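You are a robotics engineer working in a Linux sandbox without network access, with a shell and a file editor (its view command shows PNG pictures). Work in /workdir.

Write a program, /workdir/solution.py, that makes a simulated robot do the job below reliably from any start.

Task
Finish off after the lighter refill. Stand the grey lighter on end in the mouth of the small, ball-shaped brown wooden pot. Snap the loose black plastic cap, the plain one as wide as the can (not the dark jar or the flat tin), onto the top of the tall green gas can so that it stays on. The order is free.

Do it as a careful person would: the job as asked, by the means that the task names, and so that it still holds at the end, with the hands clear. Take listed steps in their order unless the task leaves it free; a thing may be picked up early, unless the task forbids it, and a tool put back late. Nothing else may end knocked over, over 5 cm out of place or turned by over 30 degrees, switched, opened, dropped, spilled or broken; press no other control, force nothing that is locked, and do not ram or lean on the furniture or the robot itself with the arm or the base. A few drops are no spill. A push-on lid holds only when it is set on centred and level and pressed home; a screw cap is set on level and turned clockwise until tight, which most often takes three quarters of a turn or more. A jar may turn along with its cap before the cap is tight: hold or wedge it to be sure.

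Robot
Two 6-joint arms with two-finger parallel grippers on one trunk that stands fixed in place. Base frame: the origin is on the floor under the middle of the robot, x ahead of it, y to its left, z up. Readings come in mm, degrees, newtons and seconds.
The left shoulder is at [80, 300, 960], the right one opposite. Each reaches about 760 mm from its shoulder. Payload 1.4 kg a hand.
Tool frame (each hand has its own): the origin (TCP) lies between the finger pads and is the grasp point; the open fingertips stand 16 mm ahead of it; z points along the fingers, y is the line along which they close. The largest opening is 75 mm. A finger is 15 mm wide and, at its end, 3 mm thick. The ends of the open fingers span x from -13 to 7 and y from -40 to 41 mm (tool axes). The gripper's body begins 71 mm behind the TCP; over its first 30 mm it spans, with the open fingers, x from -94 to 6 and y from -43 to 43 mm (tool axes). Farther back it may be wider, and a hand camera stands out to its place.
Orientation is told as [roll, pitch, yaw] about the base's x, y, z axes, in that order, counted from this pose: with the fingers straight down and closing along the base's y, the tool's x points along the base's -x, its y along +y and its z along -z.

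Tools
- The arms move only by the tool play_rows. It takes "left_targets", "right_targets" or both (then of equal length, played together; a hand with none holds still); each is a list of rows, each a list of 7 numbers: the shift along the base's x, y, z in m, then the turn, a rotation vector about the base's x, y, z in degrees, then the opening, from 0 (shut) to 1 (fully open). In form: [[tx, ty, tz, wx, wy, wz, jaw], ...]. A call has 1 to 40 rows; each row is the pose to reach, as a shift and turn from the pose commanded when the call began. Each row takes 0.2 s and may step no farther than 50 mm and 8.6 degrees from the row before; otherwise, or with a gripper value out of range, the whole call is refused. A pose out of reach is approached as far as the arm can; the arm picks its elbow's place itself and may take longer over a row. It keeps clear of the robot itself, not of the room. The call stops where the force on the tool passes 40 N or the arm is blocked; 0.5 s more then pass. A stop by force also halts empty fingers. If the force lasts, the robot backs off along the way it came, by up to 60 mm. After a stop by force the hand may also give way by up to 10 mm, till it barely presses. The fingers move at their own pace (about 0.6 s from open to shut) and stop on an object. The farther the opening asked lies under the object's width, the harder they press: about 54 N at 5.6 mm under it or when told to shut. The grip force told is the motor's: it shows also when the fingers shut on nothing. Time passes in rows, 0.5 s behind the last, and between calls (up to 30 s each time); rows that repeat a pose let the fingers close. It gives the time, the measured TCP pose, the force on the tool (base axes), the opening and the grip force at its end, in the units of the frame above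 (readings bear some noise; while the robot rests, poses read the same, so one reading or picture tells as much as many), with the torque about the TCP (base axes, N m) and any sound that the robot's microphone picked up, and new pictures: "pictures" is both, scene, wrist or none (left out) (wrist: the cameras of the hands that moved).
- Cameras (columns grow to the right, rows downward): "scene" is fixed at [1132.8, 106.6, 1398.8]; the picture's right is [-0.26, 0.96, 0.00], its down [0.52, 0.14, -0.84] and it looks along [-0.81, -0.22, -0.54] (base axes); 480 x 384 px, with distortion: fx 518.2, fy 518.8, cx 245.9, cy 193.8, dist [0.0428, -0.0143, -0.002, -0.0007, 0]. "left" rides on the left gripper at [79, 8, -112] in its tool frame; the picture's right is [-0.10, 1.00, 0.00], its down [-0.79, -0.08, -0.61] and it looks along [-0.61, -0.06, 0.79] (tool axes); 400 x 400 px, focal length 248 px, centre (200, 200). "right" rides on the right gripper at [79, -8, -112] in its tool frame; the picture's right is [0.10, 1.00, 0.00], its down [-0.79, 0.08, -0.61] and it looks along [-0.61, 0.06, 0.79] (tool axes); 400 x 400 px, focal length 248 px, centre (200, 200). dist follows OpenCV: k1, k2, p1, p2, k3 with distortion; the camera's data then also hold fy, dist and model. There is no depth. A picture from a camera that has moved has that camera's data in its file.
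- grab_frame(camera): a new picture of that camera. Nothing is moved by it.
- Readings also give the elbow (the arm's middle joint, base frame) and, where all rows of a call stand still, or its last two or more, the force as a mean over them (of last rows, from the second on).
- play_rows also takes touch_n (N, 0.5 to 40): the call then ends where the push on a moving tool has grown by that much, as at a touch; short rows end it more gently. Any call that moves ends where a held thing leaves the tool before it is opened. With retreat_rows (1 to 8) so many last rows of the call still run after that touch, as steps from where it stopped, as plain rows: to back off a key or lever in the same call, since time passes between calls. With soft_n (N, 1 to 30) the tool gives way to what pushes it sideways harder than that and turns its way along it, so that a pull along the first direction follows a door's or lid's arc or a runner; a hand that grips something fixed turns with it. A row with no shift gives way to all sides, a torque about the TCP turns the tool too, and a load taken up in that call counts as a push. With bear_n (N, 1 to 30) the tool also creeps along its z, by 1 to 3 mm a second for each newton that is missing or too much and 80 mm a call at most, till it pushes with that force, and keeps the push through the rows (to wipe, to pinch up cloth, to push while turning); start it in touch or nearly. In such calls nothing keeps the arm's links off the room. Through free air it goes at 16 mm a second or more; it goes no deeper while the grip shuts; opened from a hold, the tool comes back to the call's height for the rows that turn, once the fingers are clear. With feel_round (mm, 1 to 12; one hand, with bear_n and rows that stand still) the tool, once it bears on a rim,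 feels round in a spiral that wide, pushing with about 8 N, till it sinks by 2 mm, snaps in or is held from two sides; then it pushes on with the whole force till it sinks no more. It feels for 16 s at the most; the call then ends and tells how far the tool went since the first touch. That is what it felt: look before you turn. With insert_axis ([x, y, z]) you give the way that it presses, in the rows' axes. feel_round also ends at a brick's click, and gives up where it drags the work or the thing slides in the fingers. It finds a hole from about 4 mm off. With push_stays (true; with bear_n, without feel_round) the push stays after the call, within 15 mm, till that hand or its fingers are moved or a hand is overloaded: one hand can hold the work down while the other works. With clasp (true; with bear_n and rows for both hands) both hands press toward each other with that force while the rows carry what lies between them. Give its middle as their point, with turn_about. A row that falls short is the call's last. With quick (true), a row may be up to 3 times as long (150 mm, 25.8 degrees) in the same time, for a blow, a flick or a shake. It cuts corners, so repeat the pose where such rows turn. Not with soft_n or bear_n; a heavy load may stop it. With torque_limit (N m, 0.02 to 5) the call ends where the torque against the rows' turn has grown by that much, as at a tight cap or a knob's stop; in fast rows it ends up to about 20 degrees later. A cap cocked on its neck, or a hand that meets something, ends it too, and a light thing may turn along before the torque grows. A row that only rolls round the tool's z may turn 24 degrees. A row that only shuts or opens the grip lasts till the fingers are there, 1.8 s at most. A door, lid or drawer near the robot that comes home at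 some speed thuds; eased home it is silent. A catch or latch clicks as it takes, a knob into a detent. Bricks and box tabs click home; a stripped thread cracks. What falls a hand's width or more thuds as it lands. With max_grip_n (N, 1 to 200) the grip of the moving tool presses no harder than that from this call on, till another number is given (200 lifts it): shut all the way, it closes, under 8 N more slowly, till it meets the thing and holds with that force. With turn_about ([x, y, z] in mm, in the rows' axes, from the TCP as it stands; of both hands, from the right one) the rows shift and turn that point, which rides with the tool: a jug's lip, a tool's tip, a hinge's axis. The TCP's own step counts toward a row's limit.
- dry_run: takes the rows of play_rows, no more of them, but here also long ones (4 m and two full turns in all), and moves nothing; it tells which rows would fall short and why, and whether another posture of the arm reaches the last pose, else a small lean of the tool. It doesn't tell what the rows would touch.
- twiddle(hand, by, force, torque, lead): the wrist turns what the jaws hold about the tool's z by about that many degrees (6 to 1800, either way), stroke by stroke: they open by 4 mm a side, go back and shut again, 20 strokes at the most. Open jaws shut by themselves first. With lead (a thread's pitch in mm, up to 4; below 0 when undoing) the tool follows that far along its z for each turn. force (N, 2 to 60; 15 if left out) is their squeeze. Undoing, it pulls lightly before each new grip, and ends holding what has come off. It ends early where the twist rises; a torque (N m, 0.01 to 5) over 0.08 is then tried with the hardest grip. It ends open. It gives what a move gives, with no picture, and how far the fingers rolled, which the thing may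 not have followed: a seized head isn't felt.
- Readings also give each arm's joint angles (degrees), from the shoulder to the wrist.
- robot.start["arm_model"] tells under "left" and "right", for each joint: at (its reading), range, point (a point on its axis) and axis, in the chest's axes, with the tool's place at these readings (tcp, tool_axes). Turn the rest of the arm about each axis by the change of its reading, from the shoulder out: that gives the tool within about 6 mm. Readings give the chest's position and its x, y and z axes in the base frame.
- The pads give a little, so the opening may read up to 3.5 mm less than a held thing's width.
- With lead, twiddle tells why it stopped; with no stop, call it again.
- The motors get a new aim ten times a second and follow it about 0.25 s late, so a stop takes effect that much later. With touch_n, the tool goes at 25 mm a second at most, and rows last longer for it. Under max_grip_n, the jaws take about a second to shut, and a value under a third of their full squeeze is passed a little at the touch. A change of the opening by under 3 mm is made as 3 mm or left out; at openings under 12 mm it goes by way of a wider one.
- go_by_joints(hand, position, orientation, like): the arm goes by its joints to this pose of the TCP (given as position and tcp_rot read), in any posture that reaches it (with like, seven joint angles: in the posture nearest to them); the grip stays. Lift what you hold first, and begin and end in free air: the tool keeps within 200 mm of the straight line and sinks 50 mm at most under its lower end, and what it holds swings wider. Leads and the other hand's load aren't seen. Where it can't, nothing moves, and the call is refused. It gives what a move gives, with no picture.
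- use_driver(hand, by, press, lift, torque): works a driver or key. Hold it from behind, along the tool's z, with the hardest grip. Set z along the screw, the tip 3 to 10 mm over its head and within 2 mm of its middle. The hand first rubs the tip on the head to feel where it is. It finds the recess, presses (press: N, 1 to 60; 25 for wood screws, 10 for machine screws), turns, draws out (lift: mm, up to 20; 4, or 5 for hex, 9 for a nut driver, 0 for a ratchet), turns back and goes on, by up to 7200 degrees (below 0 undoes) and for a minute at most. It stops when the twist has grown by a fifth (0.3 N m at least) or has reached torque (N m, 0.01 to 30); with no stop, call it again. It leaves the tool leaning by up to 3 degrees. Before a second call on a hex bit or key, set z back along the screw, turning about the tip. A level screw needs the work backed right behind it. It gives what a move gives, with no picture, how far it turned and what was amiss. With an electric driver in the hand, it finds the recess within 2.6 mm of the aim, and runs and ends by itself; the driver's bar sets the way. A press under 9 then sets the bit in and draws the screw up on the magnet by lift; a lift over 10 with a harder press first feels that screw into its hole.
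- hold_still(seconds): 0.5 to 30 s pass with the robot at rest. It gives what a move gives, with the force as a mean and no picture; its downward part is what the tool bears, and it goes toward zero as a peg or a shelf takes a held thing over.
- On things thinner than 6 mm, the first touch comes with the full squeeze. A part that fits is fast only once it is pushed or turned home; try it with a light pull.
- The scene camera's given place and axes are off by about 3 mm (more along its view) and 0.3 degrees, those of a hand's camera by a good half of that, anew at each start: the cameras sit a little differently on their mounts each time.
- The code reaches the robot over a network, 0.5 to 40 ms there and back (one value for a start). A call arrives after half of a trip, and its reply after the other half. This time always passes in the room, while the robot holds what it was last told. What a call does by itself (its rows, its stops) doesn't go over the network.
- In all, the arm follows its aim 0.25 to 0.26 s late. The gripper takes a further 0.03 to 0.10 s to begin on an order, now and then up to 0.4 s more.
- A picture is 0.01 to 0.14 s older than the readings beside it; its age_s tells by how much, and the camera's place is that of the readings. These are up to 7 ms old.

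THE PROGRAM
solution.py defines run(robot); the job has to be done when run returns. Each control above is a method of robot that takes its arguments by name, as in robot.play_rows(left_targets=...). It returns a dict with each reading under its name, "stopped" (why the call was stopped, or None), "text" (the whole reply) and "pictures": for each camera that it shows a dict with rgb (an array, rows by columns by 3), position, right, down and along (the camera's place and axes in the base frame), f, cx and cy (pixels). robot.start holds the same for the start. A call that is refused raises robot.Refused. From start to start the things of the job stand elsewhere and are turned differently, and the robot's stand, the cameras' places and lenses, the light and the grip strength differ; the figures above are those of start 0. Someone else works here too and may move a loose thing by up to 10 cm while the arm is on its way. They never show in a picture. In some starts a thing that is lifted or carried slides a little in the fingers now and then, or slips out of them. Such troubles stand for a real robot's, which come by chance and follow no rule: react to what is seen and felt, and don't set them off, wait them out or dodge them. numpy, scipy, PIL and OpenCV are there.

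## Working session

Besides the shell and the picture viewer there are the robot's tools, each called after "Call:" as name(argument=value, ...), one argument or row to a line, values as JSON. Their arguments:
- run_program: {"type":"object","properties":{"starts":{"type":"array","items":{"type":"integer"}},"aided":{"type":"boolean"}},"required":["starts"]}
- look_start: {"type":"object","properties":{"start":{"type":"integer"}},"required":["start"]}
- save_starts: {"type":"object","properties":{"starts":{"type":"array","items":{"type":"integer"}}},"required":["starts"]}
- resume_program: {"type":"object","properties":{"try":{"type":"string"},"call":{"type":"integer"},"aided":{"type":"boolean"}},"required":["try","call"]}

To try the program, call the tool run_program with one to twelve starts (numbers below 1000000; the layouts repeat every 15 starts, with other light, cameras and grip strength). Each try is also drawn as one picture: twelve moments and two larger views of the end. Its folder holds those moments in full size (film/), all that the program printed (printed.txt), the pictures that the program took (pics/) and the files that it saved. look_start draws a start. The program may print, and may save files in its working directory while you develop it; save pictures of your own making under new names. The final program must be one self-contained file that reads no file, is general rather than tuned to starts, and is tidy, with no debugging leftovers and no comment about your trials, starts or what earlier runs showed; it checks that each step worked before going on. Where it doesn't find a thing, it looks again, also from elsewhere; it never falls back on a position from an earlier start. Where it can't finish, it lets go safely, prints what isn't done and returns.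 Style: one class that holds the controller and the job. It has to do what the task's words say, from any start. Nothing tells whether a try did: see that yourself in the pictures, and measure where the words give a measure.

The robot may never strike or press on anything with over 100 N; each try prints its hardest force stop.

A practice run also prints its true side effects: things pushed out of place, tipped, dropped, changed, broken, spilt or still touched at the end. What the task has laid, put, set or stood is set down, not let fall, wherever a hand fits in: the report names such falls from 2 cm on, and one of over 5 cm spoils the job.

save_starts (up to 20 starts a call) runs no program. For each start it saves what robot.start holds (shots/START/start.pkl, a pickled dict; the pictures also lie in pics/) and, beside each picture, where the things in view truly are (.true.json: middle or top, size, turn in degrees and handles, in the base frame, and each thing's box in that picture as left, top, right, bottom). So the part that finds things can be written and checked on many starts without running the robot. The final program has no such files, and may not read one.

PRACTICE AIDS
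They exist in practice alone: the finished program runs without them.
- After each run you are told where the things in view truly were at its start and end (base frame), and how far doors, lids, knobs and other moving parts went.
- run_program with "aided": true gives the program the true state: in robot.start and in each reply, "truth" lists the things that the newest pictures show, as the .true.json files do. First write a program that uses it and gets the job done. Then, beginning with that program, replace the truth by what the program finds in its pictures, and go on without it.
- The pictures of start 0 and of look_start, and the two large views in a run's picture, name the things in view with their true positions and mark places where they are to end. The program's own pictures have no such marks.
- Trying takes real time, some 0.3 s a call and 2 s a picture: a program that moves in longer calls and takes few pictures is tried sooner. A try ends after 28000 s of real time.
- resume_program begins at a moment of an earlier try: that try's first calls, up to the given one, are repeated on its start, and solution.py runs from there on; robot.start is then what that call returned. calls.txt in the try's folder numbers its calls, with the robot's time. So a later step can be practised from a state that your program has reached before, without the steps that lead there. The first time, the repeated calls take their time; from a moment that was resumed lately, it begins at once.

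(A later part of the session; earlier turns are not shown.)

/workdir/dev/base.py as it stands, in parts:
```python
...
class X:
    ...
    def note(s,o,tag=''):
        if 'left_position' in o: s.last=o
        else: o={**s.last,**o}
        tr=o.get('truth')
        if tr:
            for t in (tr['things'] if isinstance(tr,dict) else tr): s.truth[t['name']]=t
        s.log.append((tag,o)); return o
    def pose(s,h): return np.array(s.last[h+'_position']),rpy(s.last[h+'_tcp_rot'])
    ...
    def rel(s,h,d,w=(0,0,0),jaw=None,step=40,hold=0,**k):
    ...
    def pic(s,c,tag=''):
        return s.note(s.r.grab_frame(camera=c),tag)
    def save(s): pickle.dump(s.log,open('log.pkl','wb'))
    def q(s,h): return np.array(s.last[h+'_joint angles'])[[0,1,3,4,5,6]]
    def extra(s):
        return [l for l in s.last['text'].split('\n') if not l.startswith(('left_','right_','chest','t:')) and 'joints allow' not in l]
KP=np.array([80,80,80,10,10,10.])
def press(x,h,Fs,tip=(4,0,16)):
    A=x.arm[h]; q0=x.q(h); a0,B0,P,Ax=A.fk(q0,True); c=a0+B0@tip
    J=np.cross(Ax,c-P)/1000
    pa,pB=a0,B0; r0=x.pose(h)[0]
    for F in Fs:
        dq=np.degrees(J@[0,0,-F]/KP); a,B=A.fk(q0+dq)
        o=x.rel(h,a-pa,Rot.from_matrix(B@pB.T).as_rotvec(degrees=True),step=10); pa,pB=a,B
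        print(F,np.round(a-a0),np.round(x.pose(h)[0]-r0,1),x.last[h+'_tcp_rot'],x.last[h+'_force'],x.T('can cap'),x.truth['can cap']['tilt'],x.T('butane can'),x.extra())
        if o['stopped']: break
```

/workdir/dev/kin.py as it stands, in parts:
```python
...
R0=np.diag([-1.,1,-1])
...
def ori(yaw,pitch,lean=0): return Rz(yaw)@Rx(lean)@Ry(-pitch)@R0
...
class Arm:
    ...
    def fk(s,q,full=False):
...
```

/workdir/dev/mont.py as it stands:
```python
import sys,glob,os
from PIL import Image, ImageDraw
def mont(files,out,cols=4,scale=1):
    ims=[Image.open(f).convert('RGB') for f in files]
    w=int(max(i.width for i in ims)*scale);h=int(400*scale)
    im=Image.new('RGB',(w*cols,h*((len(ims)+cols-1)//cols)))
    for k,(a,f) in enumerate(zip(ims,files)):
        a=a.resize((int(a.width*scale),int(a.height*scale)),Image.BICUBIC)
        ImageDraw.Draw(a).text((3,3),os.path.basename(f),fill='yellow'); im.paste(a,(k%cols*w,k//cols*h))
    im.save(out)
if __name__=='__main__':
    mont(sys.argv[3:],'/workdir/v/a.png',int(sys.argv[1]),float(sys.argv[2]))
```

Call:
resume_program(
  try="runs/005_start4",
  call=70,
  aided=true,
)

```text
start 4: the program ran to its end; ended at 79 s after 33 calls; force stops 0; side effects: none; picture: runs/006_start4/film.png
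truly, at the start (base frame, mm): pocket lighter middle [478.0, 45.0, 768.0], turned -85.0 degrees; small wooden pot middle [501.0, -195.0, 784.0], turned -97.0 degrees; butane can middle [499.0, 113.0, 857.0], turned -75.0 degrees; square file middle [433.0, 267.0, 763.0], turned -65.0 degrees; mechanical pencil middle [499.0, 219.0, 764.0], turned -48.0 degrees; steel micro spatula middle [465.0, 155.0, 762.0], turned 6.0 degrees; stubby screwdriver middle [562.0, 221.0, 770.0], turned 14.0 degrees; ballpoint pen middle [566.0, 215.0, 765.0], turned -94.0 degrees; clipper lever middle [604.0, 291.0, 767.0], turned to -0.0 degrees (shut 0.0, open 360.0); nail clipper middle [605.0, 293.0, 765.0], turned -109.0 degrees; brass spacer middle [618.0, 331.0, 764.0], turned 16.0 degrees; thick filling nozzle middle [450.0, 78.0, 767.0], turned 0.0 degrees; chewing gum pack middle [617.0, 234.0, 764.0], turned -39.0 degrees; splitter lead middle [580.0, 142.0, 764.0]; splitter lead middle [588.0, 138.0, 764.0]; splitter socket middle [552.0, 97.0, 765.0], turned 82.0 degrees
truly, at the end (base frame, mm): pocket lighter middle [473.0, 49.0, 768.0], turned -84.0 degrees; small wooden pot middle [501.0, -195.0, 784.0], turned -97.0 degrees; butane can middle [513.0, 115.0, 857.0], turned -80.0 degrees; can cap middle [514.0, 114.0, 959.0], turned 11.0 degrees; torch tail cap middle [665.0, 17.0, 872.0], turned -90.0 degrees; push pin middle [484.0, 12.0, 765.0], turned 80.0 degrees; paper tissue strip middle [479.0, 24.0, 769.0], its own corners [[430.0, -137.0, 760.0], [525.0, -132.0, 760.0], [538.0, 130.0, 760.0], [480.0, 136.0, 830.0]], 78% lying open; thick filling nozzle middle [438.0, 75.0, 769.0], turned -76.0 degrees; splitter socket middle [552.0, 97.0, 765.0],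 turned 82.0 degrees; steel micro spatula middle [465.0, 155.0, 762.0], turned 7.0 degrees; splitter socket middle [565.0, 95.0, 765.0], turned 88.0 degrees; splitter lead middle [580.0, 142.0, 764.0]; thin gold ring middle [583.0, 118.0, 762.0], turned 19.0 degrees; splitter lead middle [588.0, 138.0, 764.0]; stubby screwdriver middle [562.0, 221.0, 770.0], turned 14.0 degrees; mechanical pencil middle [499.0, 219.0, 764.0], turned -48.0 degrees
truly, parts that move: clipper lever turns from 0 (shut) to 360 (open) degrees: -0 at the start, -0 to -0 on the way, -0 at the end
0.4 -1.9] [ 0.3  0.1 -0.1] F [-3.0, 0.4, -1.4] [23.2, 42.8, 0.0, 41.9, 75.5, 90.2, 0.0]
go left [498. 113. 993.] err [-0.1  0.2  3.1] [-0.1 -0.5  0.2] F [5.1, -2.1, 2.3] [23.2, 41.3, 0.0, 44.3, 74.0, 90.2, 0.4]
2 [-3.  1. -8.] [-1.3  0.  -1.4] [0.1, -20.3, -22.8] [1.0, 0.7, 1.9] [498. 118. 959.] 0 [498. 117. 857.] []
4 [ -6.   2. -15.] [-2.  -0.2 -1.8] [0.0, -19.9, -22.8] [3.0, -1.7, 5.4] [498. 118. 959.] 0 [498. 117. 857.] []
6 [ -8.   4. -22.] [-2.1  0.4 -2.6] [-0.1, -19.7, -22.7] [-3.1, 1.4, 3.2] [499. 116. 959.] 0 [499. 116. 857.] []
8 [-12.   5. -29.] [-3.   0.2 -2.9] [0.0, -19.5, -22.8] [-2.3, 1.9, 5.8] [498. 116. 959.] 0 [499. 116. 857.] []
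10 [-15.   6. -36.] [-1.2  0.2 -3.3] [-0.1, -19.7, -22.8] [0.7, 0.3, 8.4] [500. 115. 959.] 0 [500. 114. 857.] []
12 [-18.   8. -43.] [-0.9 -0.1 -3.7] [-0.1, -19.8, -22.8] [0.1, -0.2, 10.9] [501. 114. 959.] 0 [500. 114. 857.] []
14 [-21.   9. -50.] [-1.4  0.1 -4.5] [0.0, -19.6, -22.8] [0.5, 0.8, 13.0] [500. 115. 958.] 0 [500. 114. 856.] []
16 [-25.  11. -57.] [-0.4  0.5 -4.9] [0.3, -19.7, -22.8] [-4.5, 2.3, 11.1] [503. 115. 959.] 1 [505. 115. 857.] []
18 [-28.  12. -63.] [-1.5  0.8 -5.3] [0.4, -19.4, -22.8] [-5.3, 2.1, 13.0] [502. 116. 959.] 1 [504. 115. 857.] []
20 [-32.  14. -69.] [-0.7  0.2 -5.8] [0.5, -19.7, -22.9] [-5.6, 3.4, 15.1] [503. 115. 959.] 1 [505. 115. 857.] []
23 [-38.  16. -79.] [ 3.1  0.4 -6.8] [0.7, -20.2, -23.0] [-3.2, 1.3, 17.6] [508. 115. 959.] 1 [510. 115. 857.] []
26 [-44.  19. -87.] [ 4.7  0.6 -8.8] [1.2, -20.3, -23.1] [-1.2, 2.2, 20.8] [511. 115. 958.] 1 [512. 115. 857.] []
29 [-50.  21. -96.] [  4.1   0.3 -10.1] [1.2, -19.9, -23.2] [-0.6, -0.7, 23.9] [510. 116. 958.] 1 [511. 115. 857.] []
32 [ -56.   24. -104.] [  4.3   1.5 -14.1] [1.2, -19.4, -23.1] [2.2, -0.3, 27.2] [510. 116. 959.] 1 [511. 115. 857.] []
25 [-42.  18. -84.] [ 4.8  1.2 -8.7] [1.1, -20.1, -23.0] [-2.4, 1.4, 20.1] [510. 116. 958.] 1 [512. 115. 857.] []
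18 [-28.  12. -63.] [ 4.   0.5 -5.5] [1.1, -20.6, -23.1] [-3.6, 1.6, 13.6] [509. 116. 959.] 1 [511. 116. 857.] []
10 [-15.   6. -36.] [ 3.6  1.2 -3.2] [0.9, -20.6, -22.9] [7.6, -2.9, 12.2] [507. 117. 959.] 2 [510. 116. 857.] []
5 [ -7.   3. -19.] [ 3.9 -0.3 -2.1] [0.7, -20.9, -22.9] [0.6, 0.8, 4.2] [507. 116. 959.] 2 [510. 115. 857.] []
0 [0. 0. 0.] [ 2.7  0.7 -1.2] [0.4, -20.6, -22.8] [-9.0, 3.6, -5.2] [505. 116. 959.] 2 [509. 115. 857.] []
{'name': 'can cap', 'centre': [514.0, 114.0, 959.0], 'size': [54.0, 54.0, 36.0], 'yaw': 11.0, 'tilt': 0, 'foot_top_z': [940.0, 977.0]}
```

View /workdir/runs/006_start4/film.png

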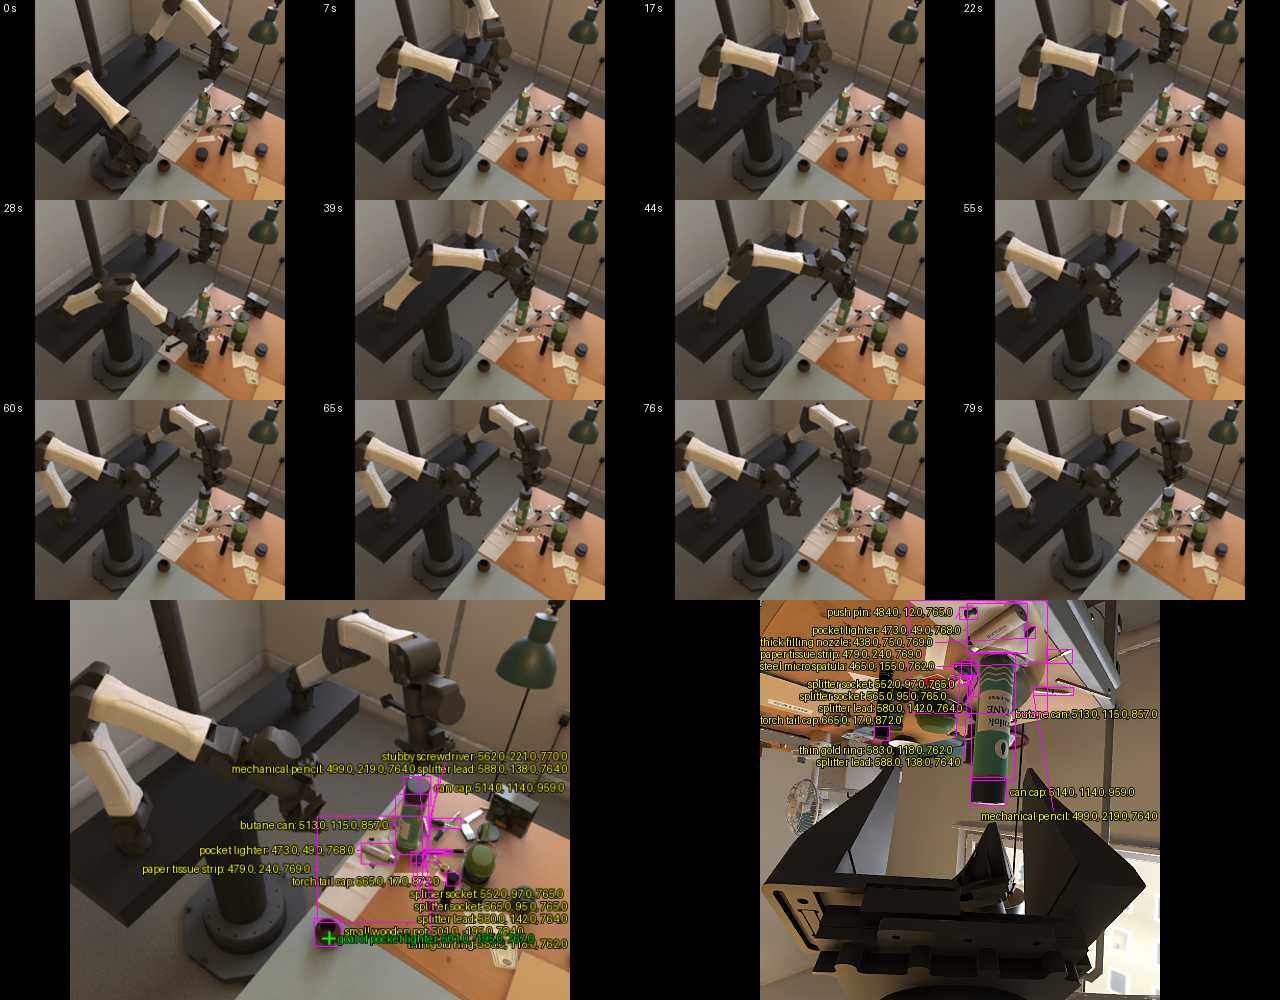

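```bash
cd /workdir; head -8 runs/006_start4/printed.txt; ls runs/006_start4/pics/*.png runs/006_start4/film
```

```text
go left [ 380  170 1030] err [-4.   1.3 -3.1] [-0.   0.9  0.8] F [-0.7, 0.9, -2.3] [21.9, 7.7, 0.0, 85.4, 67.6, 89.5, -0.2]
go left [ 498.  113. 1009.] err [2.8 0.8 3.2] [-0.2 -0.9  0.1] F [-10.5, 3.6, -5.8] [23.0, 44.3, 0.0, 35.1, 79.7, 90.2, 0.0]
go left [ 498.  113. 1009.] err [ 0.4 -0.4 -0.4] [ 0.1 -0.3 -0.2] F [2.3, -0.1, 2.0] [23.2, 44.4, 0.0, 35.7, 79.8, 90.2, -0.1]
go left [498. 113. 997.] err [ 0.4  0.6 -1.7] [ 0.4  0.6 -0.1] F [-9.5, 4.7, -5.2] [23.1, 43.4, 0.0, 40.6, 76.7, 90.2, 0.0]
go left [498. 113. 997.] err [ 0.7 -0.4 -1.9] [ 0.3  0.1 -0.1] F [-3.0, 0.4, -1.4] [23.2, 42.8, 0.0, 41.9, 75.5, 90.2, 0.0]
go left [498. 113. 993.] err [-0.1  0.2  3.1] [-0.1 -0.5  0.2] F [5.1, -2.1, 2.3] [23.2, 41.3, 0.0, 44.3, 74.0, 90.2, 0.4]
2 [-3.  1. -8.] [-1.3  0.  -1.4] [0.1, -20.3, -22.8] [1.0, 0.7, 1.9] [498. 118. 959.] 0 [498. 117. 857.] []
4 [ -6.   2. -15.] [-2.  -0.2 -1.8] [0.0, -19.9, -22.8] [3.0, -1.7, 5.4] [498. 118. 959.] 0 [498. 117. 857.] []
runs/006_start4/pics/084_left.png
runs/006_start4/pics/087_left.png
runs/006_start4/pics/091_left.png
runs/006_start4/pics/093_left.png
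runs/006_start4/pics/116_left.png
runs/006_start4/pics/118_right.png

runs/006_start4/film:
00_0s.png
01_7s.png
02_17s.png
03_22s.png
04_28s.png
05_39s.png
06_44s.png
07_55s.png
08_60s.png
09_65s.png
10_76s.png
11_79s.png
```

```bash
cd /workdir; python3 - <<'E'
import pickle
log=pickle.load(open('runs/006_start4/log.pkl','rb'))
for t,o in log:
    T={x['name']:x for x in o['truth']}
    ex=[l for l in o['text'].split('\n') if not l.startswith(('left_','right_','chest','t:')) and 'joints allow' not in l]
    g=lambda n,k: T.get(n,{}).get(k)
    print(o['t'],o['left_position'],o['left_force'][2],g('can cap','foot_top_z'),g('butane can','centre'),g('butane can','foot_top_z'),g('paper tissue strip','top_z'),g('pocket lighter','centre'),ex,[k for k in o if not k.startswith(('left','right','chest')) and k not in('stopped','text','t','truth','pictures','taken','arm_model')])
E
python3 dev/mont.py 3 1.5 runs/006_start4/pics/*.png
```

```text
53.5 [332.1, 299.5, 952.5] 1.0 [942.0, 978.0] [500.0, 112.0, 857.0] [761.0, 953.0] 770.0 [479.0, 46.0, 768.0] [] []
55.1 [332.1, 299.8, 952.5] 1.5 [942.0, 978.0] [500.0, 112.0, 857.0] [761.0, 953.0] 770.0 [479.0, 46.0, 768.0] [] []
56.7 [376.0, 171.3, 1026.9] -2.3 [942.0, 978.0] [500.0, 112.0, 857.0] [761.0, 953.0] 770.0 [479.0, 46.0, 768.0] [] []
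56.7 [376.0, 171.3, 1026.9] -2.3 [942.0, 978.0] [500.0, 112.0, 857.0] [761.0, 953.0] 770.0 [479.0, 46.0, 768.0] ['taken'] []
58.1 [501.2, 113.5, 1012.6] -5.8 [942.0, 978.0] [500.0, 112.0, 857.0] [761.0, 953.0] 770.0 [479.0, 46.0, 768.0] [] []
58.8 [498.8, 112.3, 1009.0] 2.0 [942.0, 978.0] [500.0, 112.0, 857.0] [761.0, 953.0] 770.0 [479.0, 46.0, 768.0] [] []
58.8 [498.8, 112.3, 1009.0] 2.0 [942.0, 978.0] [500.0, 112.0, 857.0] [761.0, 953.0] 770.0 [479.0, 46.0, 768.0] ['taken'] []
59.5 [498.8, 113.3, 995.7] -5.2 [941.0, 977.0] [497.0, 117.0, 857.0] [760.0, 953.0] 773.0 [479.0, 45.0, 768.0] ['heard: snap'] ['heard']
60.3 [499.1, 112.3, 995.5] -1.4 [941.0, 977.0] [497.0, 116.0, 857.0] [760.0, 953.0] 773.0 [479.0, 45.0, 768.0] [] []
60.3 [499.1, 112.3, 995.5] -1.4 [941.0, 977.0] [497.0, 116.0, 857.0] [760.0, 953.0] 773.0 [479.0, 45.0, 768.0] ['taken'] []
61.0 [498.3, 112.9, 996.5] 2.3 [941.0, 977.0] [499.0, 117.0, 857.0] [760.0, 953.0] 773.0 [480.0, 45.0, 768.0] [] []
61.0 [498.3, 112.9, 996.5] 2.3 [941.0, 977.0] [499.0, 116.0, 857.0] [760.0, 953.0] 773.0 [480.0, 45.0, 768.0] ['taken'] []
61.8 [497.0, 112.9, 995.1] 1.9 [941.0, 977.0] [498.0, 117.0, 857.0] [760.0, 953.0] 774.0 [480.0, 45.0, 768.0] [] []
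62.5 [496.3, 112.7, 994.7] 5.4 [941.0, 977.0] [498.0, 117.0, 857.0] [760.0, 953.0] 775.0 [480.0, 45.0, 768.0] [] []
63.2 [496.2, 113.3, 993.9] 3.2 [941.0, 977.0] [499.0, 116.0, 857.0] [760.0, 953.0] 776.0 [479.0, 46.0, 768.0] [] []
64.0 [495.3, 113.1, 993.6] 5.8 [940.0, 977.0] [499.0, 116.0, 857.0] [760.0, 953.0] 776.0 [479.0, 46.0, 768.0] [] []
64.7 [497.1, 113.1, 993.2] 8.4 [940.0, 977.0] [500.0, 114.0, 857.0] [760.0, 953.0] 786.0 [478.0, 48.0, 768.0] [] []
65.4 [497.4, 112.8, 992.8] 10.9 [940.0, 977.0] [500.0, 114.0, 857.0] [760.0, 953.0] 786.0 [478.0, 48.0, 768.0] [] []
66.2 [496.9, 113.0, 992.0] 13.0 [940.0, 977.0] [500.0, 114.0, 856.0] [760.0, 953.0] 786.0 [478.0, 48.0, 768.0] [] []
67.0 [497.9, 113.4, 991.6] 11.1 [940.0, 978.0] [505.0, 115.0, 857.0] [760.0, 954.0] 795.0 [476.0, 49.0, 768.0] [] []
67.7 [496.8, 113.7, 991.2] 13.0 [940.0, 978.0] [504.0, 115.0, 857.0] [760.0, 954.0] 796.0 [476.0, 49.0, 768.0] [] []
68.6 [497.6, 113.1, 990.7] 15.1 [940.0, 977.0] [505.0, 115.0, 857.0] [760.0, 953.0] 803.0 [476.0, 49.0, 768.0] [] []
69.6 [501.4, 113.3, 989.7] 17.6 [940.0, 977.0] [510.0, 115.0, 857.0] [760.0, 954.0] 832.0 [473.0, 49.0, 768.0] [] []
70.5 [503.0, 113.5, 987.7] 20.8 [940.0, 977.0] [512.0, 115.0, 857.0] [760.0, 953.0] 838.0 [473.0, 49.0, 768.0] [] []
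71.4 [502.4, 113.2, 986.4] 23.9 [940.0, 977.0] [511.0, 115.0, 857.0] [760.0, 953.0] 838.0 [473.0, 49.0, 768.0] [] []
72.4 [502.6, 114.4, 982.4] 27.2 [940.0, 977.0] [511.0, 115.0, 857.0] [760.0, 953.0] 838.0 [473.0, 49.0, 768.0] [] []
73.5 [503.1, 114.1, 987.8] 20.1 [940.0, 977.0] [512.0, 115.0, 857.0] [760.0, 953.0] 838.0 [473.0, 49.0, 768.0] [] []
74.6 [502.3, 113.4, 991.0] 13.6 [940.0, 977.0] [511.0, 116.0, 857.0] [760.0, 954.0] 838.0 [473.0, 49.0, 768.0] [] []
76.3 [501.9, 114.1, 993.3] 12.2 [940.0, 978.0] [510.0, 116.0, 857.0] [760.0, 954.0] 839.0 [473.0, 49.0, 768.0] [] []
77.2 [502.2, 112.6, 994.4] 4.2 [940.0, 978.0] [510.0, 115.0, 857.0] [760.0, 954.0] 839.0 [473.0, 49.0, 768.0] [] []
78.4 [501.0, 113.6, 995.3] -5.2 [940.0, 978.0] [509.0, 115.0, 857.0] [760.0, 954.0] 839.0 [473.0, 49.0, 768.0] [] []
78.4 [501.0, 113.6, 995.3] -5.2 [940.0, 978.0] [509.0, 115.0, 857.0] [760.0, 955.0] 839.0 [473.0, 49.0, 768.0] ['taken'] []
79.3 [498.3, 114.4, 1019.9] 3.5 [940.0, 977.0] [513.0, 115.0, 857.0] [760.0, 953.0] 837.0 [473.0, 49.0, 768.0] [] []
79.3 [498.3, 114.4, 1019.9] 3.5 [940.0, 977.0] [513.0, 115.0, 857.0] [760.0, 953.0] 837.0 [473.0, 49.0, 768.0] ['taken'] []
```

View /workdir/v/a.png

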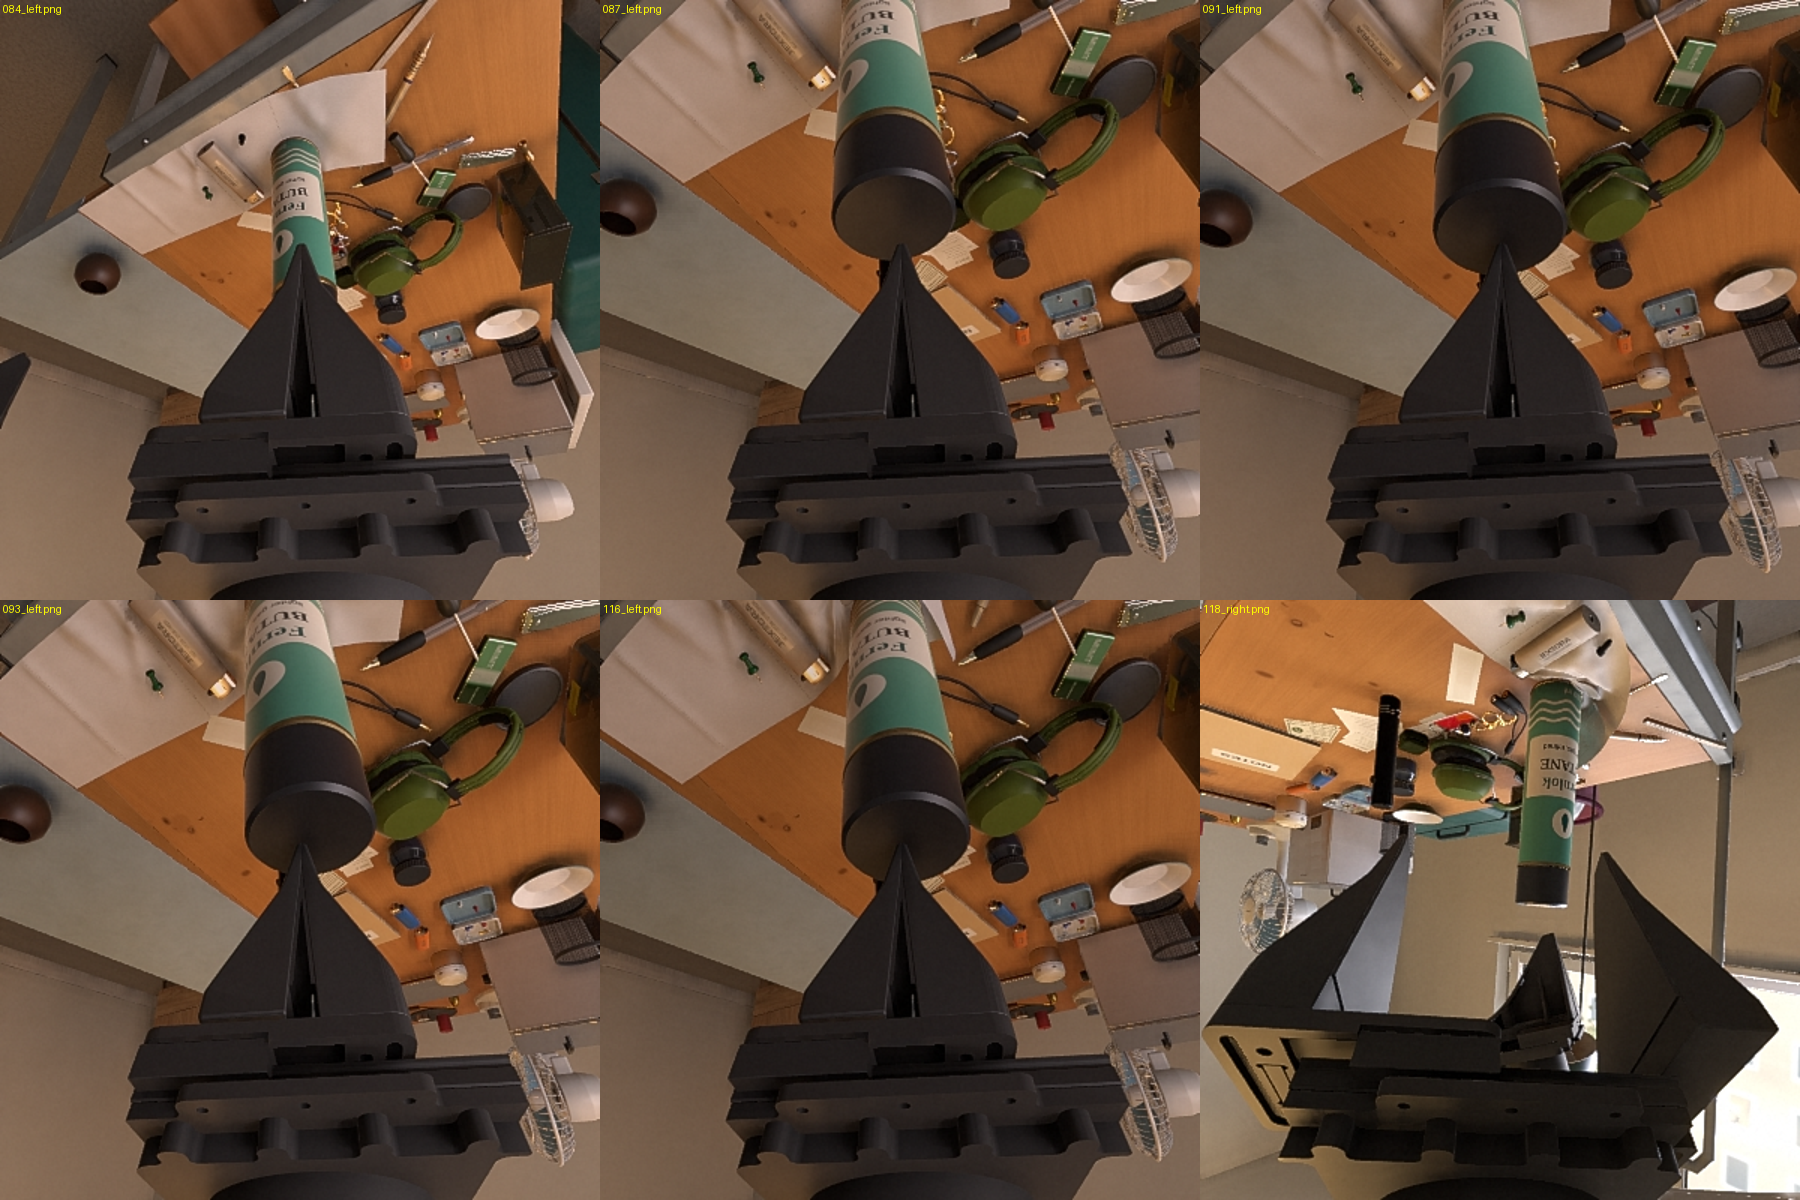

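```bash
cd /workdir; sed -i "s/x.T('butane can'),x.extra())/x.T('butane can'),x.truth['paper tissue strip']['top_z'],x.extra())\n        if o.get('heard') and F>0: press.done=True; Fs[Fs.index(F)+1:]=[F*.66,F*.33,0]/" dev/base.py
cat > dev/e3.py <<'E'
def run(robot):
    x=X(robot); h='left'; x.jaw[h]=0
    for i in range(5):
        x.rel(h,[0,0,-2.5]); print(x.pose(h)[0],x.last['left_force'],x.truth['can cap']['foot_top_z'],x.extra())
    press(x,h,[1,2,3,4,5,6,7,8,9,10,11,12,14,16,18,0]); x.pic(h)
    x.rel(h,[0,0,20]); x.pic('right'); print(x.truth['can cap'])
    x.save()
E
cat dev/kin.py dev/base.py dev/e3.py > solution.py; grep -n "" runs/006_start4/calls.txt | sed -n 72,82p
```

```text
72:72 56.7 s play_rows
73:73 56.7 s grab_frame
74:74 58.1 s play_rows
75:75 58.8 s play_rows
76:76 58.8 s grab_frame
77:77 59.5 s play_rows
78:78 60.3 s play_rows
79:79 60.3 s grab_frame
80:80 61.0 s play_rows
81:81 61.0 s grab_frame
82:82 61.8 s play_rows
```

Call:
resume_program(
  try="runs/006_start4",
  call=75,
  aided=true,
)

```text
start 4: the program ran to its end; ended at 75 s after 22 calls; force stops 0; side effects: none; picture: runs/007_start4/film.png
truly, at the start (base frame, mm): pocket lighter middle [478.0, 45.0, 768.0], turned -85.0 degrees; small wooden pot middle [501.0, -195.0, 784.0], turned -97.0 degrees; butane can middle [499.0, 113.0, 857.0], turned -75.0 degrees; square file middle [433.0, 267.0, 763.0], turned -65.0 degrees; mechanical pencil middle [499.0, 219.0, 764.0], turned -48.0 degrees; steel micro spatula middle [465.0, 155.0, 762.0], turned 6.0 degrees; stubby screwdriver middle [562.0, 221.0, 770.0], turned 14.0 degrees; ballpoint pen middle [566.0, 215.0, 765.0], turned -94.0 degrees; clipper lever middle [604.0, 291.0, 767.0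], turned to -0.0 degrees (shut 0.0, open 360.0); nail clipper middle [605.0, 293.0, 765.0], turned -109.0 degrees; brass spacer middle [618.0, 331.0, 764.0], turned 16.0 degrees; thick filling nozzle middle [450.0, 78.0, 767.0], turned 0.0 degrees; chewing gum pack middle [617.0, 234.0, 764.0], turned -39.0 degrees; splitter lead middle [580.0, 142.0, 764.0]; splitter lead middle [588.0, 138.0, 764.0]; splitter socket middle [552.0, 97.0, 765.0], turned 82.0 degrees
truly, at the end (base frame, mm): pocket lighter middle [479.0, 49.0, 768.0], turned -89.0 degrees; small wooden pot middle [501.0, -195.0, 784.0], turned -97.0 degrees; butane can middle [505.0, 112.0, 857.0], turned -102.0 degrees; can cap middle [505.0, 111.0, 959.0], turned -27.0 degrees; torch tail cap middle [665.0, 17.0, 872.0], turned -90.0 degrees; thick filling nozzle middle [456.0, 87.0, 774.0], turned -152.0 degrees; push pin middle [487.0, 10.0, 765.0], turned 46.0 degrees; splitter socket middle [552.0, 97.0, 765.0], turned 82.0 degrees; steel micro spatula middle [465.0, 155.0, 762.0], turned 6.0 degrees; paper tissue strip middle [477.0, 25.0, 764.0], its own corners [[420.0, -133.0, 760.0], [516.0, -137.0, 760.0], [543.0, 162.0, 774.0], [444.0, 164.0, 770.0]], 92% lying open; splitter socket middle [565.0, 95.0, 765.0], turned 88.0 degrees; splitter lead middle [580.0, 142.0, 764.0]; thin gold ring middle [583.0, 118.0, 762.0], turned 19.0 degrees; splitter lead middle [588.0, 138.0, 764.0]; stubby screwdriver middle [562.0, 221.0, 770.0], turned 14.0 degrees; mechanical pencil middle [499.0, 219.0, 764.0], turned -48.0 degrees
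truly, parts that move: clipper lever turns from 0 (shut) to 360 (open) degrees: -0 at the start, -0 to -0 on the way, -0 at the end
[ 497.7  113.2 1004.6] [-9.2, 4.9, -5.4] [942.0, 978.0] []
[ 498.8  112.8 1001.4] [4.0, -2.5, 2.6] [942.0, 978.0] []
[499.1 112.1 998. ] [7.9, -2.7, 2.6] [942.0, 979.0] []
[499.  112.2 997.2] [10.1, -4.0, 5.7] [942.0, 978.0] []
[499.9 111.7 997. ] [6.8, -2.6, 3.9] [942.0, 978.0] []
1 [-1.  1. -4.] [-0.5  0.3 -0.2] [0.3, -19.9, -23.3] [8.6, -3.4, 6.6] [502. 108. 960.] 1 [502. 110. 857.] 773.0 []
2 [-3.  1. -8.] [-1.4  0.9 -0.8] [0.4, -19.7, -23.3] [0.7, -0.3, 1.6] [502. 109. 960.] 1 [502. 110. 857.] 773.0 []
3 [ -4.   2. -11.] [-2.   2.8 -0.9] [0.6, -19.3, -23.3] [4.0, -1.2, 5.1] [501. 110. 960.] 1 [502. 111. 857.] 773.0 []
4 [ -5.   2. -15.] [-1.2  1.8 -1.3] [0.7, -19.5, -23.3] [4.0, -1.2, 5.5] [502. 110. 960.] 1 [504. 111. 857.] 777.0 []
5 [ -7.   3. -19.] [ 0.   2.6 -1.9] [1.2, -19.6, -23.4] [3.2, -0.2, 6.3] [503. 111. 960.] 1 [504. 112. 857.] 780.0 []
6 [ -8.   3. -22.] [ 0.2  2.5 -2.4] [1.2, -19.7, -23.5] [-4.4, 2.2, 4.0] [503. 111. 960.] 1 [504. 112. 857.] 780.0 []
7 [ -9.   4. -26.] [-0.4  3.3 -2.7] [1.2, -19.5, -23.5] [-3.1, 2.4, 5.2] [503. 112. 959.] 1 [504. 112. 857.] 780.0 []
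8 [-11.   5. -29.] [-0.9  3.4 -2.7] [1.2, -19.3, -23.5] [-6.0, 2.6, 2.6] [502. 112. 960.] 1 [504. 112. 857.] 780.0 []
9 [-12.   5. -33.] [-0.9  4.3 -3. ] [1.2, -19.2, -23.4] [-8.3, 3.5, 4.3] [502. 112. 960.] 1 [504. 112. 857.] 779.0 []
10 [-14.   6. -36.] [-0.6  3.5 -3.6] [1.3, -19.1, -23.5] [0.7, -0.4, 10.2] [503. 112. 959.] 2 [504. 112. 857.] 779.0 []
11 [-15.   6. -40.] [ 0.6  3.4 -4. ] [1.3, -19.2, -23.5] [1.9, -0.2, 11.8] [504. 112. 959.] 1 [505. 112. 857.] 780.0 ['heard: snap']
7.260000000000001 [-10.   4. -27.] [ 1.9  2.6 -2.9] [1.2, -19.8, -23.4] [6.9, -1.9, 7.5] [505. 111. 959.] 0 [505. 111. 857.] 788.0 []
3.6300000000000003 [ -5.   2. -14.] [-0.1  3.5 -3. ] [1.3, -19.2, -23.4] [-10.3, 6.0, -3.4] [503. 112. 959.] 1 [504. 112. 857.] 784.0 []
0 [0. 0. 0.] [ 1.5  2.3 -1.7] [1.0, -19.8, -23.3] [-1.7, 0.8, -1.2] [504. 110. 959.] 0 [505. 111. 857.] 785.0 []
{'name': 'can cap', 'centre': [505.0, 111.0, 959.0], 'size': [54.0, 54.0, 36.0], 'yaw': -27.0, 'tilt': 0, 'foot_top_z': [941.0, 977.0]}
```

```bash
cd /workdir; cat >> dev/base.py <<'E'
def qpress(x,h,Fs,tip=(4,0,16),lift=12,**k):
    A=x.arm[h]; q0=x.q(h); a0,B0,P,Ax=A.fk(q0,True); c=a0+B0@tip
    J=np.cross(Ax,c-P)/1000; rows=[]
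    for F in Fs:
        a,B=A.fk(q0+np.degrees(J@[0,0,-F]/KP))
        rows.append([*((a-a0)/1000),*Rot.from_matrix(B@B0.T).as_rotvec(degrees=True),0])
    rows.append([0,0,lift/1000,0,0,0,0])
    o=x.note(x.r.play_rows(**{h+'_targets':rows},**k))
    print(Fs,x.pose(h)[0],o['stopped'],x.extra()); rep(x)
def rep(x):
    for n in ('butane can','can cap','thick filling nozzle','push pin','pocket lighter'):
        t=x.truth.get(n)
        if t: print('  ',n[:12],t['centre'],t['yaw'],t['tilt'],end='')
    print('  tissue',x.truth['paper tissue strip']['top_z'],x.truth['paper tissue strip']['lies_open'])
E
cat > dev/e3.py <<'E'
def run(robot):
    x=X(robot); h='left'; x.jaw[h]=0; x.pic('scene'); x.pic('right'); rep(x)
    for Fs in ([5,10,15,15,5],[8,18,8],[8,18,8],[10,20,20,8],[8,18,8]):
        for i in range(6):
            p=x.pose(h)[0]; C=x.T('can cap'); d=C+[-.5,0,18+22]-p
            if np.abs(d).max()<1.5: break
            x.rel(h,d*.7)
        print(p)
        qpress(x,h,Fs)
E
cat dev/kin.py dev/base.py dev/e3.py > solution.py
```

```text
(no output)
```

Call:
resume_program(
  try="runs/006_start4",
  call=75,
  aided=true,
)

```text
start 4: the program crashed; ended at 76 s after 22 calls; force stops 0; side effects: none; picture: runs/008_start4/film.png
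truly, at the start (base frame, mm): pocket lighter middle [478.0, 45.0, 768.0], turned -85.0 degrees; small wooden pot middle [501.0, -195.0, 784.0], turned -97.0 degrees; butane can middle [499.0, 113.0, 857.0], turned -75.0 degrees; square file middle [433.0, 267.0, 763.0], turned -65.0 degrees; mechanical pencil middle [499.0, 219.0, 764.0], turned -48.0 degrees; steel micro spatula middle [465.0, 155.0, 762.0], turned 6.0 degrees; stubby screwdriver middle [562.0, 221.0, 770.0], turned 14.0 degrees; ballpoint pen middle [566.0, 215.0, 765.0], turned -94.0 degrees; clipper lever middle [604.0, 291.0, 767.0], turned to -0.0 degrees (shut 0.0, open 360.0); nail clipper middle [605.0, 293.0, 765.0], turned -109.0 degrees; brass spacer middle [618.0, 331.0, 764.0], turned 16.0 degrees; thick filling nozzle middle [450.0, 78.0, 767.0], turned 0.0 degrees; chewing gum pack middle [617.0, 234.0, 764.0], turned -39.0 degrees; splitter lead middle [580.0, 142.0, 764.0]; splitter lead middle [588.0, 138.0, 764.0]; splitter socket middle [552.0, 97.0, 765.0], turned 82.0 degrees
truly, at the end (base frame, mm): pocket lighter middle [481.0, 49.0, 768.0], turned -85.0 degrees; small wooden pot middle [501.0, -195.0, 784.0], turned -97.0 degrees; butane can middle [504.0, 96.0, 857.0], turned -65.0 degrees; can cap middle [504.0, 96.0, 959.0], turned 26.0 degrees; torch tail cap middle [665.0, 17.0, 872.0], turned -90.0 degrees; splitter socket middle [552.0, 97.0, 765.0], turned 82.0 degrees; thick filling nozzle middle [464.0, 77.0, 764.0], turned 93.0 degrees; splitter socket middle [565.0, 95.0, 765.0], turned 88.0 degrees; paper tissue strip middle [485.0, 33.0, 763.0], its own corners [[438.0, -135.0, 760.0], [534.0, -132.0, 761.0], [545.0, 191.0, 765.0], [442.0, 180.0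, 764.0]], 100% lying open; steel micro spatula middle [465.0, 155.0, 762.0], turned 7.0 degrees; push pin middle [493.0, 17.0, 765.0], turned 79.0 degrees; thin gold ring middle [583.0, 118.0, 762.0], turned 19.0 degrees; splitter lead middle [580.0, 142.0, 764.0]; splitter lead middle [588.0, 138.0, 764.0]; wrapped plaster middle [570.0, 40.0, 760.0], its own corners [[547.0, -1.0, 760.0], [611.0, 59.0, 760.0], [611.0, 59.0, 760.0], [532.0, 22.0, 761.0]], 100% lying open; gold cluster ring middle [599.0, 108.0, 763.0], turned 53.0 degrees
truly, parts that move: clipper lever turns from 0 (shut) to 360 (open) degrees: -0 at the start, -0 to -0 on the way, -0 at the end
   butane can [500.0, 112.0, 857.0] -73.0 0   can cap [500.0, 112.0, 960.0] 18.0 0   thick fillin [450.0, 79.0, 767.0] 1.0 0   push pin [488.0, 4.0, 765.0] 75.0 91   pocket light [479.0, 46.0, 768.0] -85.0 90  tissue 770.0 1.0
[ 501.9  111.  1001.4]
[5, 10, 15, 15, 5] [ 503.   111.4 1008.3] None ['heard: snap']
   butane can [501.0, 111.0, 857.0] -73.0 0   can cap [501.0, 111.0, 959.0] 18.0 0   thick fillin [451.0, 81.0, 767.0] -5.0 2   push pin [489.0, 8.0, 765.0] 73.0 92   pocket light [479.0, 47.0, 768.0] -86.0 90  tissue 776.0 1.0
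[500.9 111.4 998.6]
[8, 18, 8] [ 506.7  108.5 1017.3] None []
   butane can [496.0, 102.0, 857.0] -67.0 0   can cap [496.0, 103.0, 959.0] 24.0 0   thick fillin [453.0, 85.0, 767.0] -38.0 1   push pin [492.0, 14.0, 765.0] 80.0 90   pocket light [480.0, 49.0, 768.0] -85.0 90  tissue 778.0 1.0
[ 497.6  100.5 1002. ]
[8, 18, 8] [ 496.3  102.3 1003.9] None []
   butane can [504.0, 100.0, 857.0] -66.0 0   can cap [505.0, 100.0, 959.0] 25.0 0   thick fillin [464.0, 77.0, 764.0] 94.0 101   push pin [492.0, 14.0, 765.0] 77.0 92   pocket light [481.0, 49.0, 768.0] -86.0 90  tissue 778.0 0.99
[503.8  97.4 998.2]
Traceback (most recent call last):
  File "solution.py", line 106, in run
    qpress(x,h,Fs)
    ~~~~~~^^^^^^^^
  File "solution.py", line 91, in qpress
    o=x.note(x.r.play_rows(**{h+'_targets':rows},**k))
             ~~~~~~~~~~~~~^^^^^^^^^^^^^^^^^^^^^^^^^^^
Refused: row 4 steps farther than a row can; nothing moved
```

```bash
cd /workdir; cat > dev/e4.py <<'E'
def run(robot):
    x=X(robot); h='right'; rng=np.random.default_rng(0)
    cp=np.array([400.,-300,890]); cR=R0.copy(); D=[]
    def to(p,R,hold=0,tag=''):
        nonlocal cp,cR
        x.rel(h,p-cp,Rot.from_matrix(R@cR.T).as_rotvec(degrees=True),hold=hold); cp,cR=np.array(p,float),R
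        D.append((tag,cp,cR,x.q(h),*x.pose(h),x.last['t'],x.last['right_force']))
    for p,R in (([480,-100,900],ori(10,45)),([470,-250,900],ori(85,-25))):
        p=np.array(p,float)
        to(p,R,tag='big')
        for i in range(3): to(p,R,hold=8,tag='hold')
        for i in range(25):
            to(p+rng.normal(size=3)*rng.choice([2,5,12]),R,tag='rnd')
        to(p+[0,0,15],R,tag='up')
        for i in range(10): to(p+[0,0,13-2*i],R,tag='down')
    pickle.dump(D,open('D.pkl','wb'))
    x.save()
E
cat dev/kin.py dev/base.py dev/e4.py > solution.py
```

```text
(no output)
```

Call:
run_program(
  starts=[16],
)

```text
start 16: the program ran to its end; ended at 70 s after 80 calls; force stops 0; side effects: none; picture: runs/009_start16/film.png
truly, at the start (base frame, mm): pocket lighter middle [478.0, 45.0, 768.0], turned -85.0 degrees; small wooden pot middle [586.0, -285.0, 784.0], turned -130.0 degrees; butane can middle [499.0, 113.0, 857.0], turned -75.0 degrees; square file middle [433.0, 267.0, 763.0], turned -65.0 degrees; mechanical pencil middle [499.0, 219.0, 764.0], turned -48.0 degrees; steel micro spatula middle [465.0, 155.0, 762.0], turned 6.0 degrees; stubby screwdriver middle [562.0, 221.0, 770.0], turned 14.0 degrees; ballpoint pen middle [566.0, 215.0, 765.0], turned -94.0 degrees; clipper lever middle [604.0, 291.0, 767.0], turned to -0.0 degrees (shut 0.0, open 360.0); nail clipper middle [605.0, 293.0, 765.0], turned -109.0 degrees; brass spacer middle [618.0, 331.0, 764.0], turned 16.0 degrees; thick filling nozzle middle [450.0, 78.0, 767.0], turned 0.0 degrees; chewing gum pack middle [617.0, 234.0, 764.0], turned -39.0 degrees; splitter lead middle [580.0, 142.0, 764.0]; splitter lead middle [588.0, 138.0, 764.0]; splitter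 socket middle [552.0, 97.0, 765.0], turned 82.0 degrees
truly, at the end (base frame, mm): pocket lighter middle [478.0, 45.0, 768.0], turned -85.0 degrees; small wooden pot middle [586.0, -285.0, 784.0], turned -130.0 degrees; butane can middle [499.0, 113.0, 857.0], turned -75.0 degrees; square file middle [433.0, 267.0, 763.0], turned -65.0 degrees; mechanical pencil middle [499.0, 219.0, 764.0], turned -48.0 degrees; steel micro spatula middle [465.0, 155.0, 762.0], turned 6.0 degrees; stubby screwdriver middle [562.0, 221.0, 770.0], turned 14.0 degrees; ballpoint pen middle [566.0, 215.0, 765.0], turned -94.0 degrees; clipper lever middle [604.0, 291.0, 767.0], turned to -0.0 degrees (shut 0.0, open 360.0); nail clipper middle [605.0, 293.0, 765.0], turned -109.0 degrees; brass spacer middle [618.0, 331.0, 764.0], turned 16.0 degrees; thick filling nozzle middle [450.0, 78.0, 767.0], turned 0.0 degrees; chewing gum pack middle [617.0, 234.0, 764.0], turned -39.0 degrees; can cap middle [600.0, -50.0, 778.0], turned 0.0 degrees; splitter lead middle [580.0, 142.0, 764.0]; splitter lead middle [588.0, 138.0, 764.0]
truly, parts that move: clipper lever turns from 0 (shut) to 360 (open) degrees: -0 at the start, -0 to -0 on the way, -0 at the end
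```

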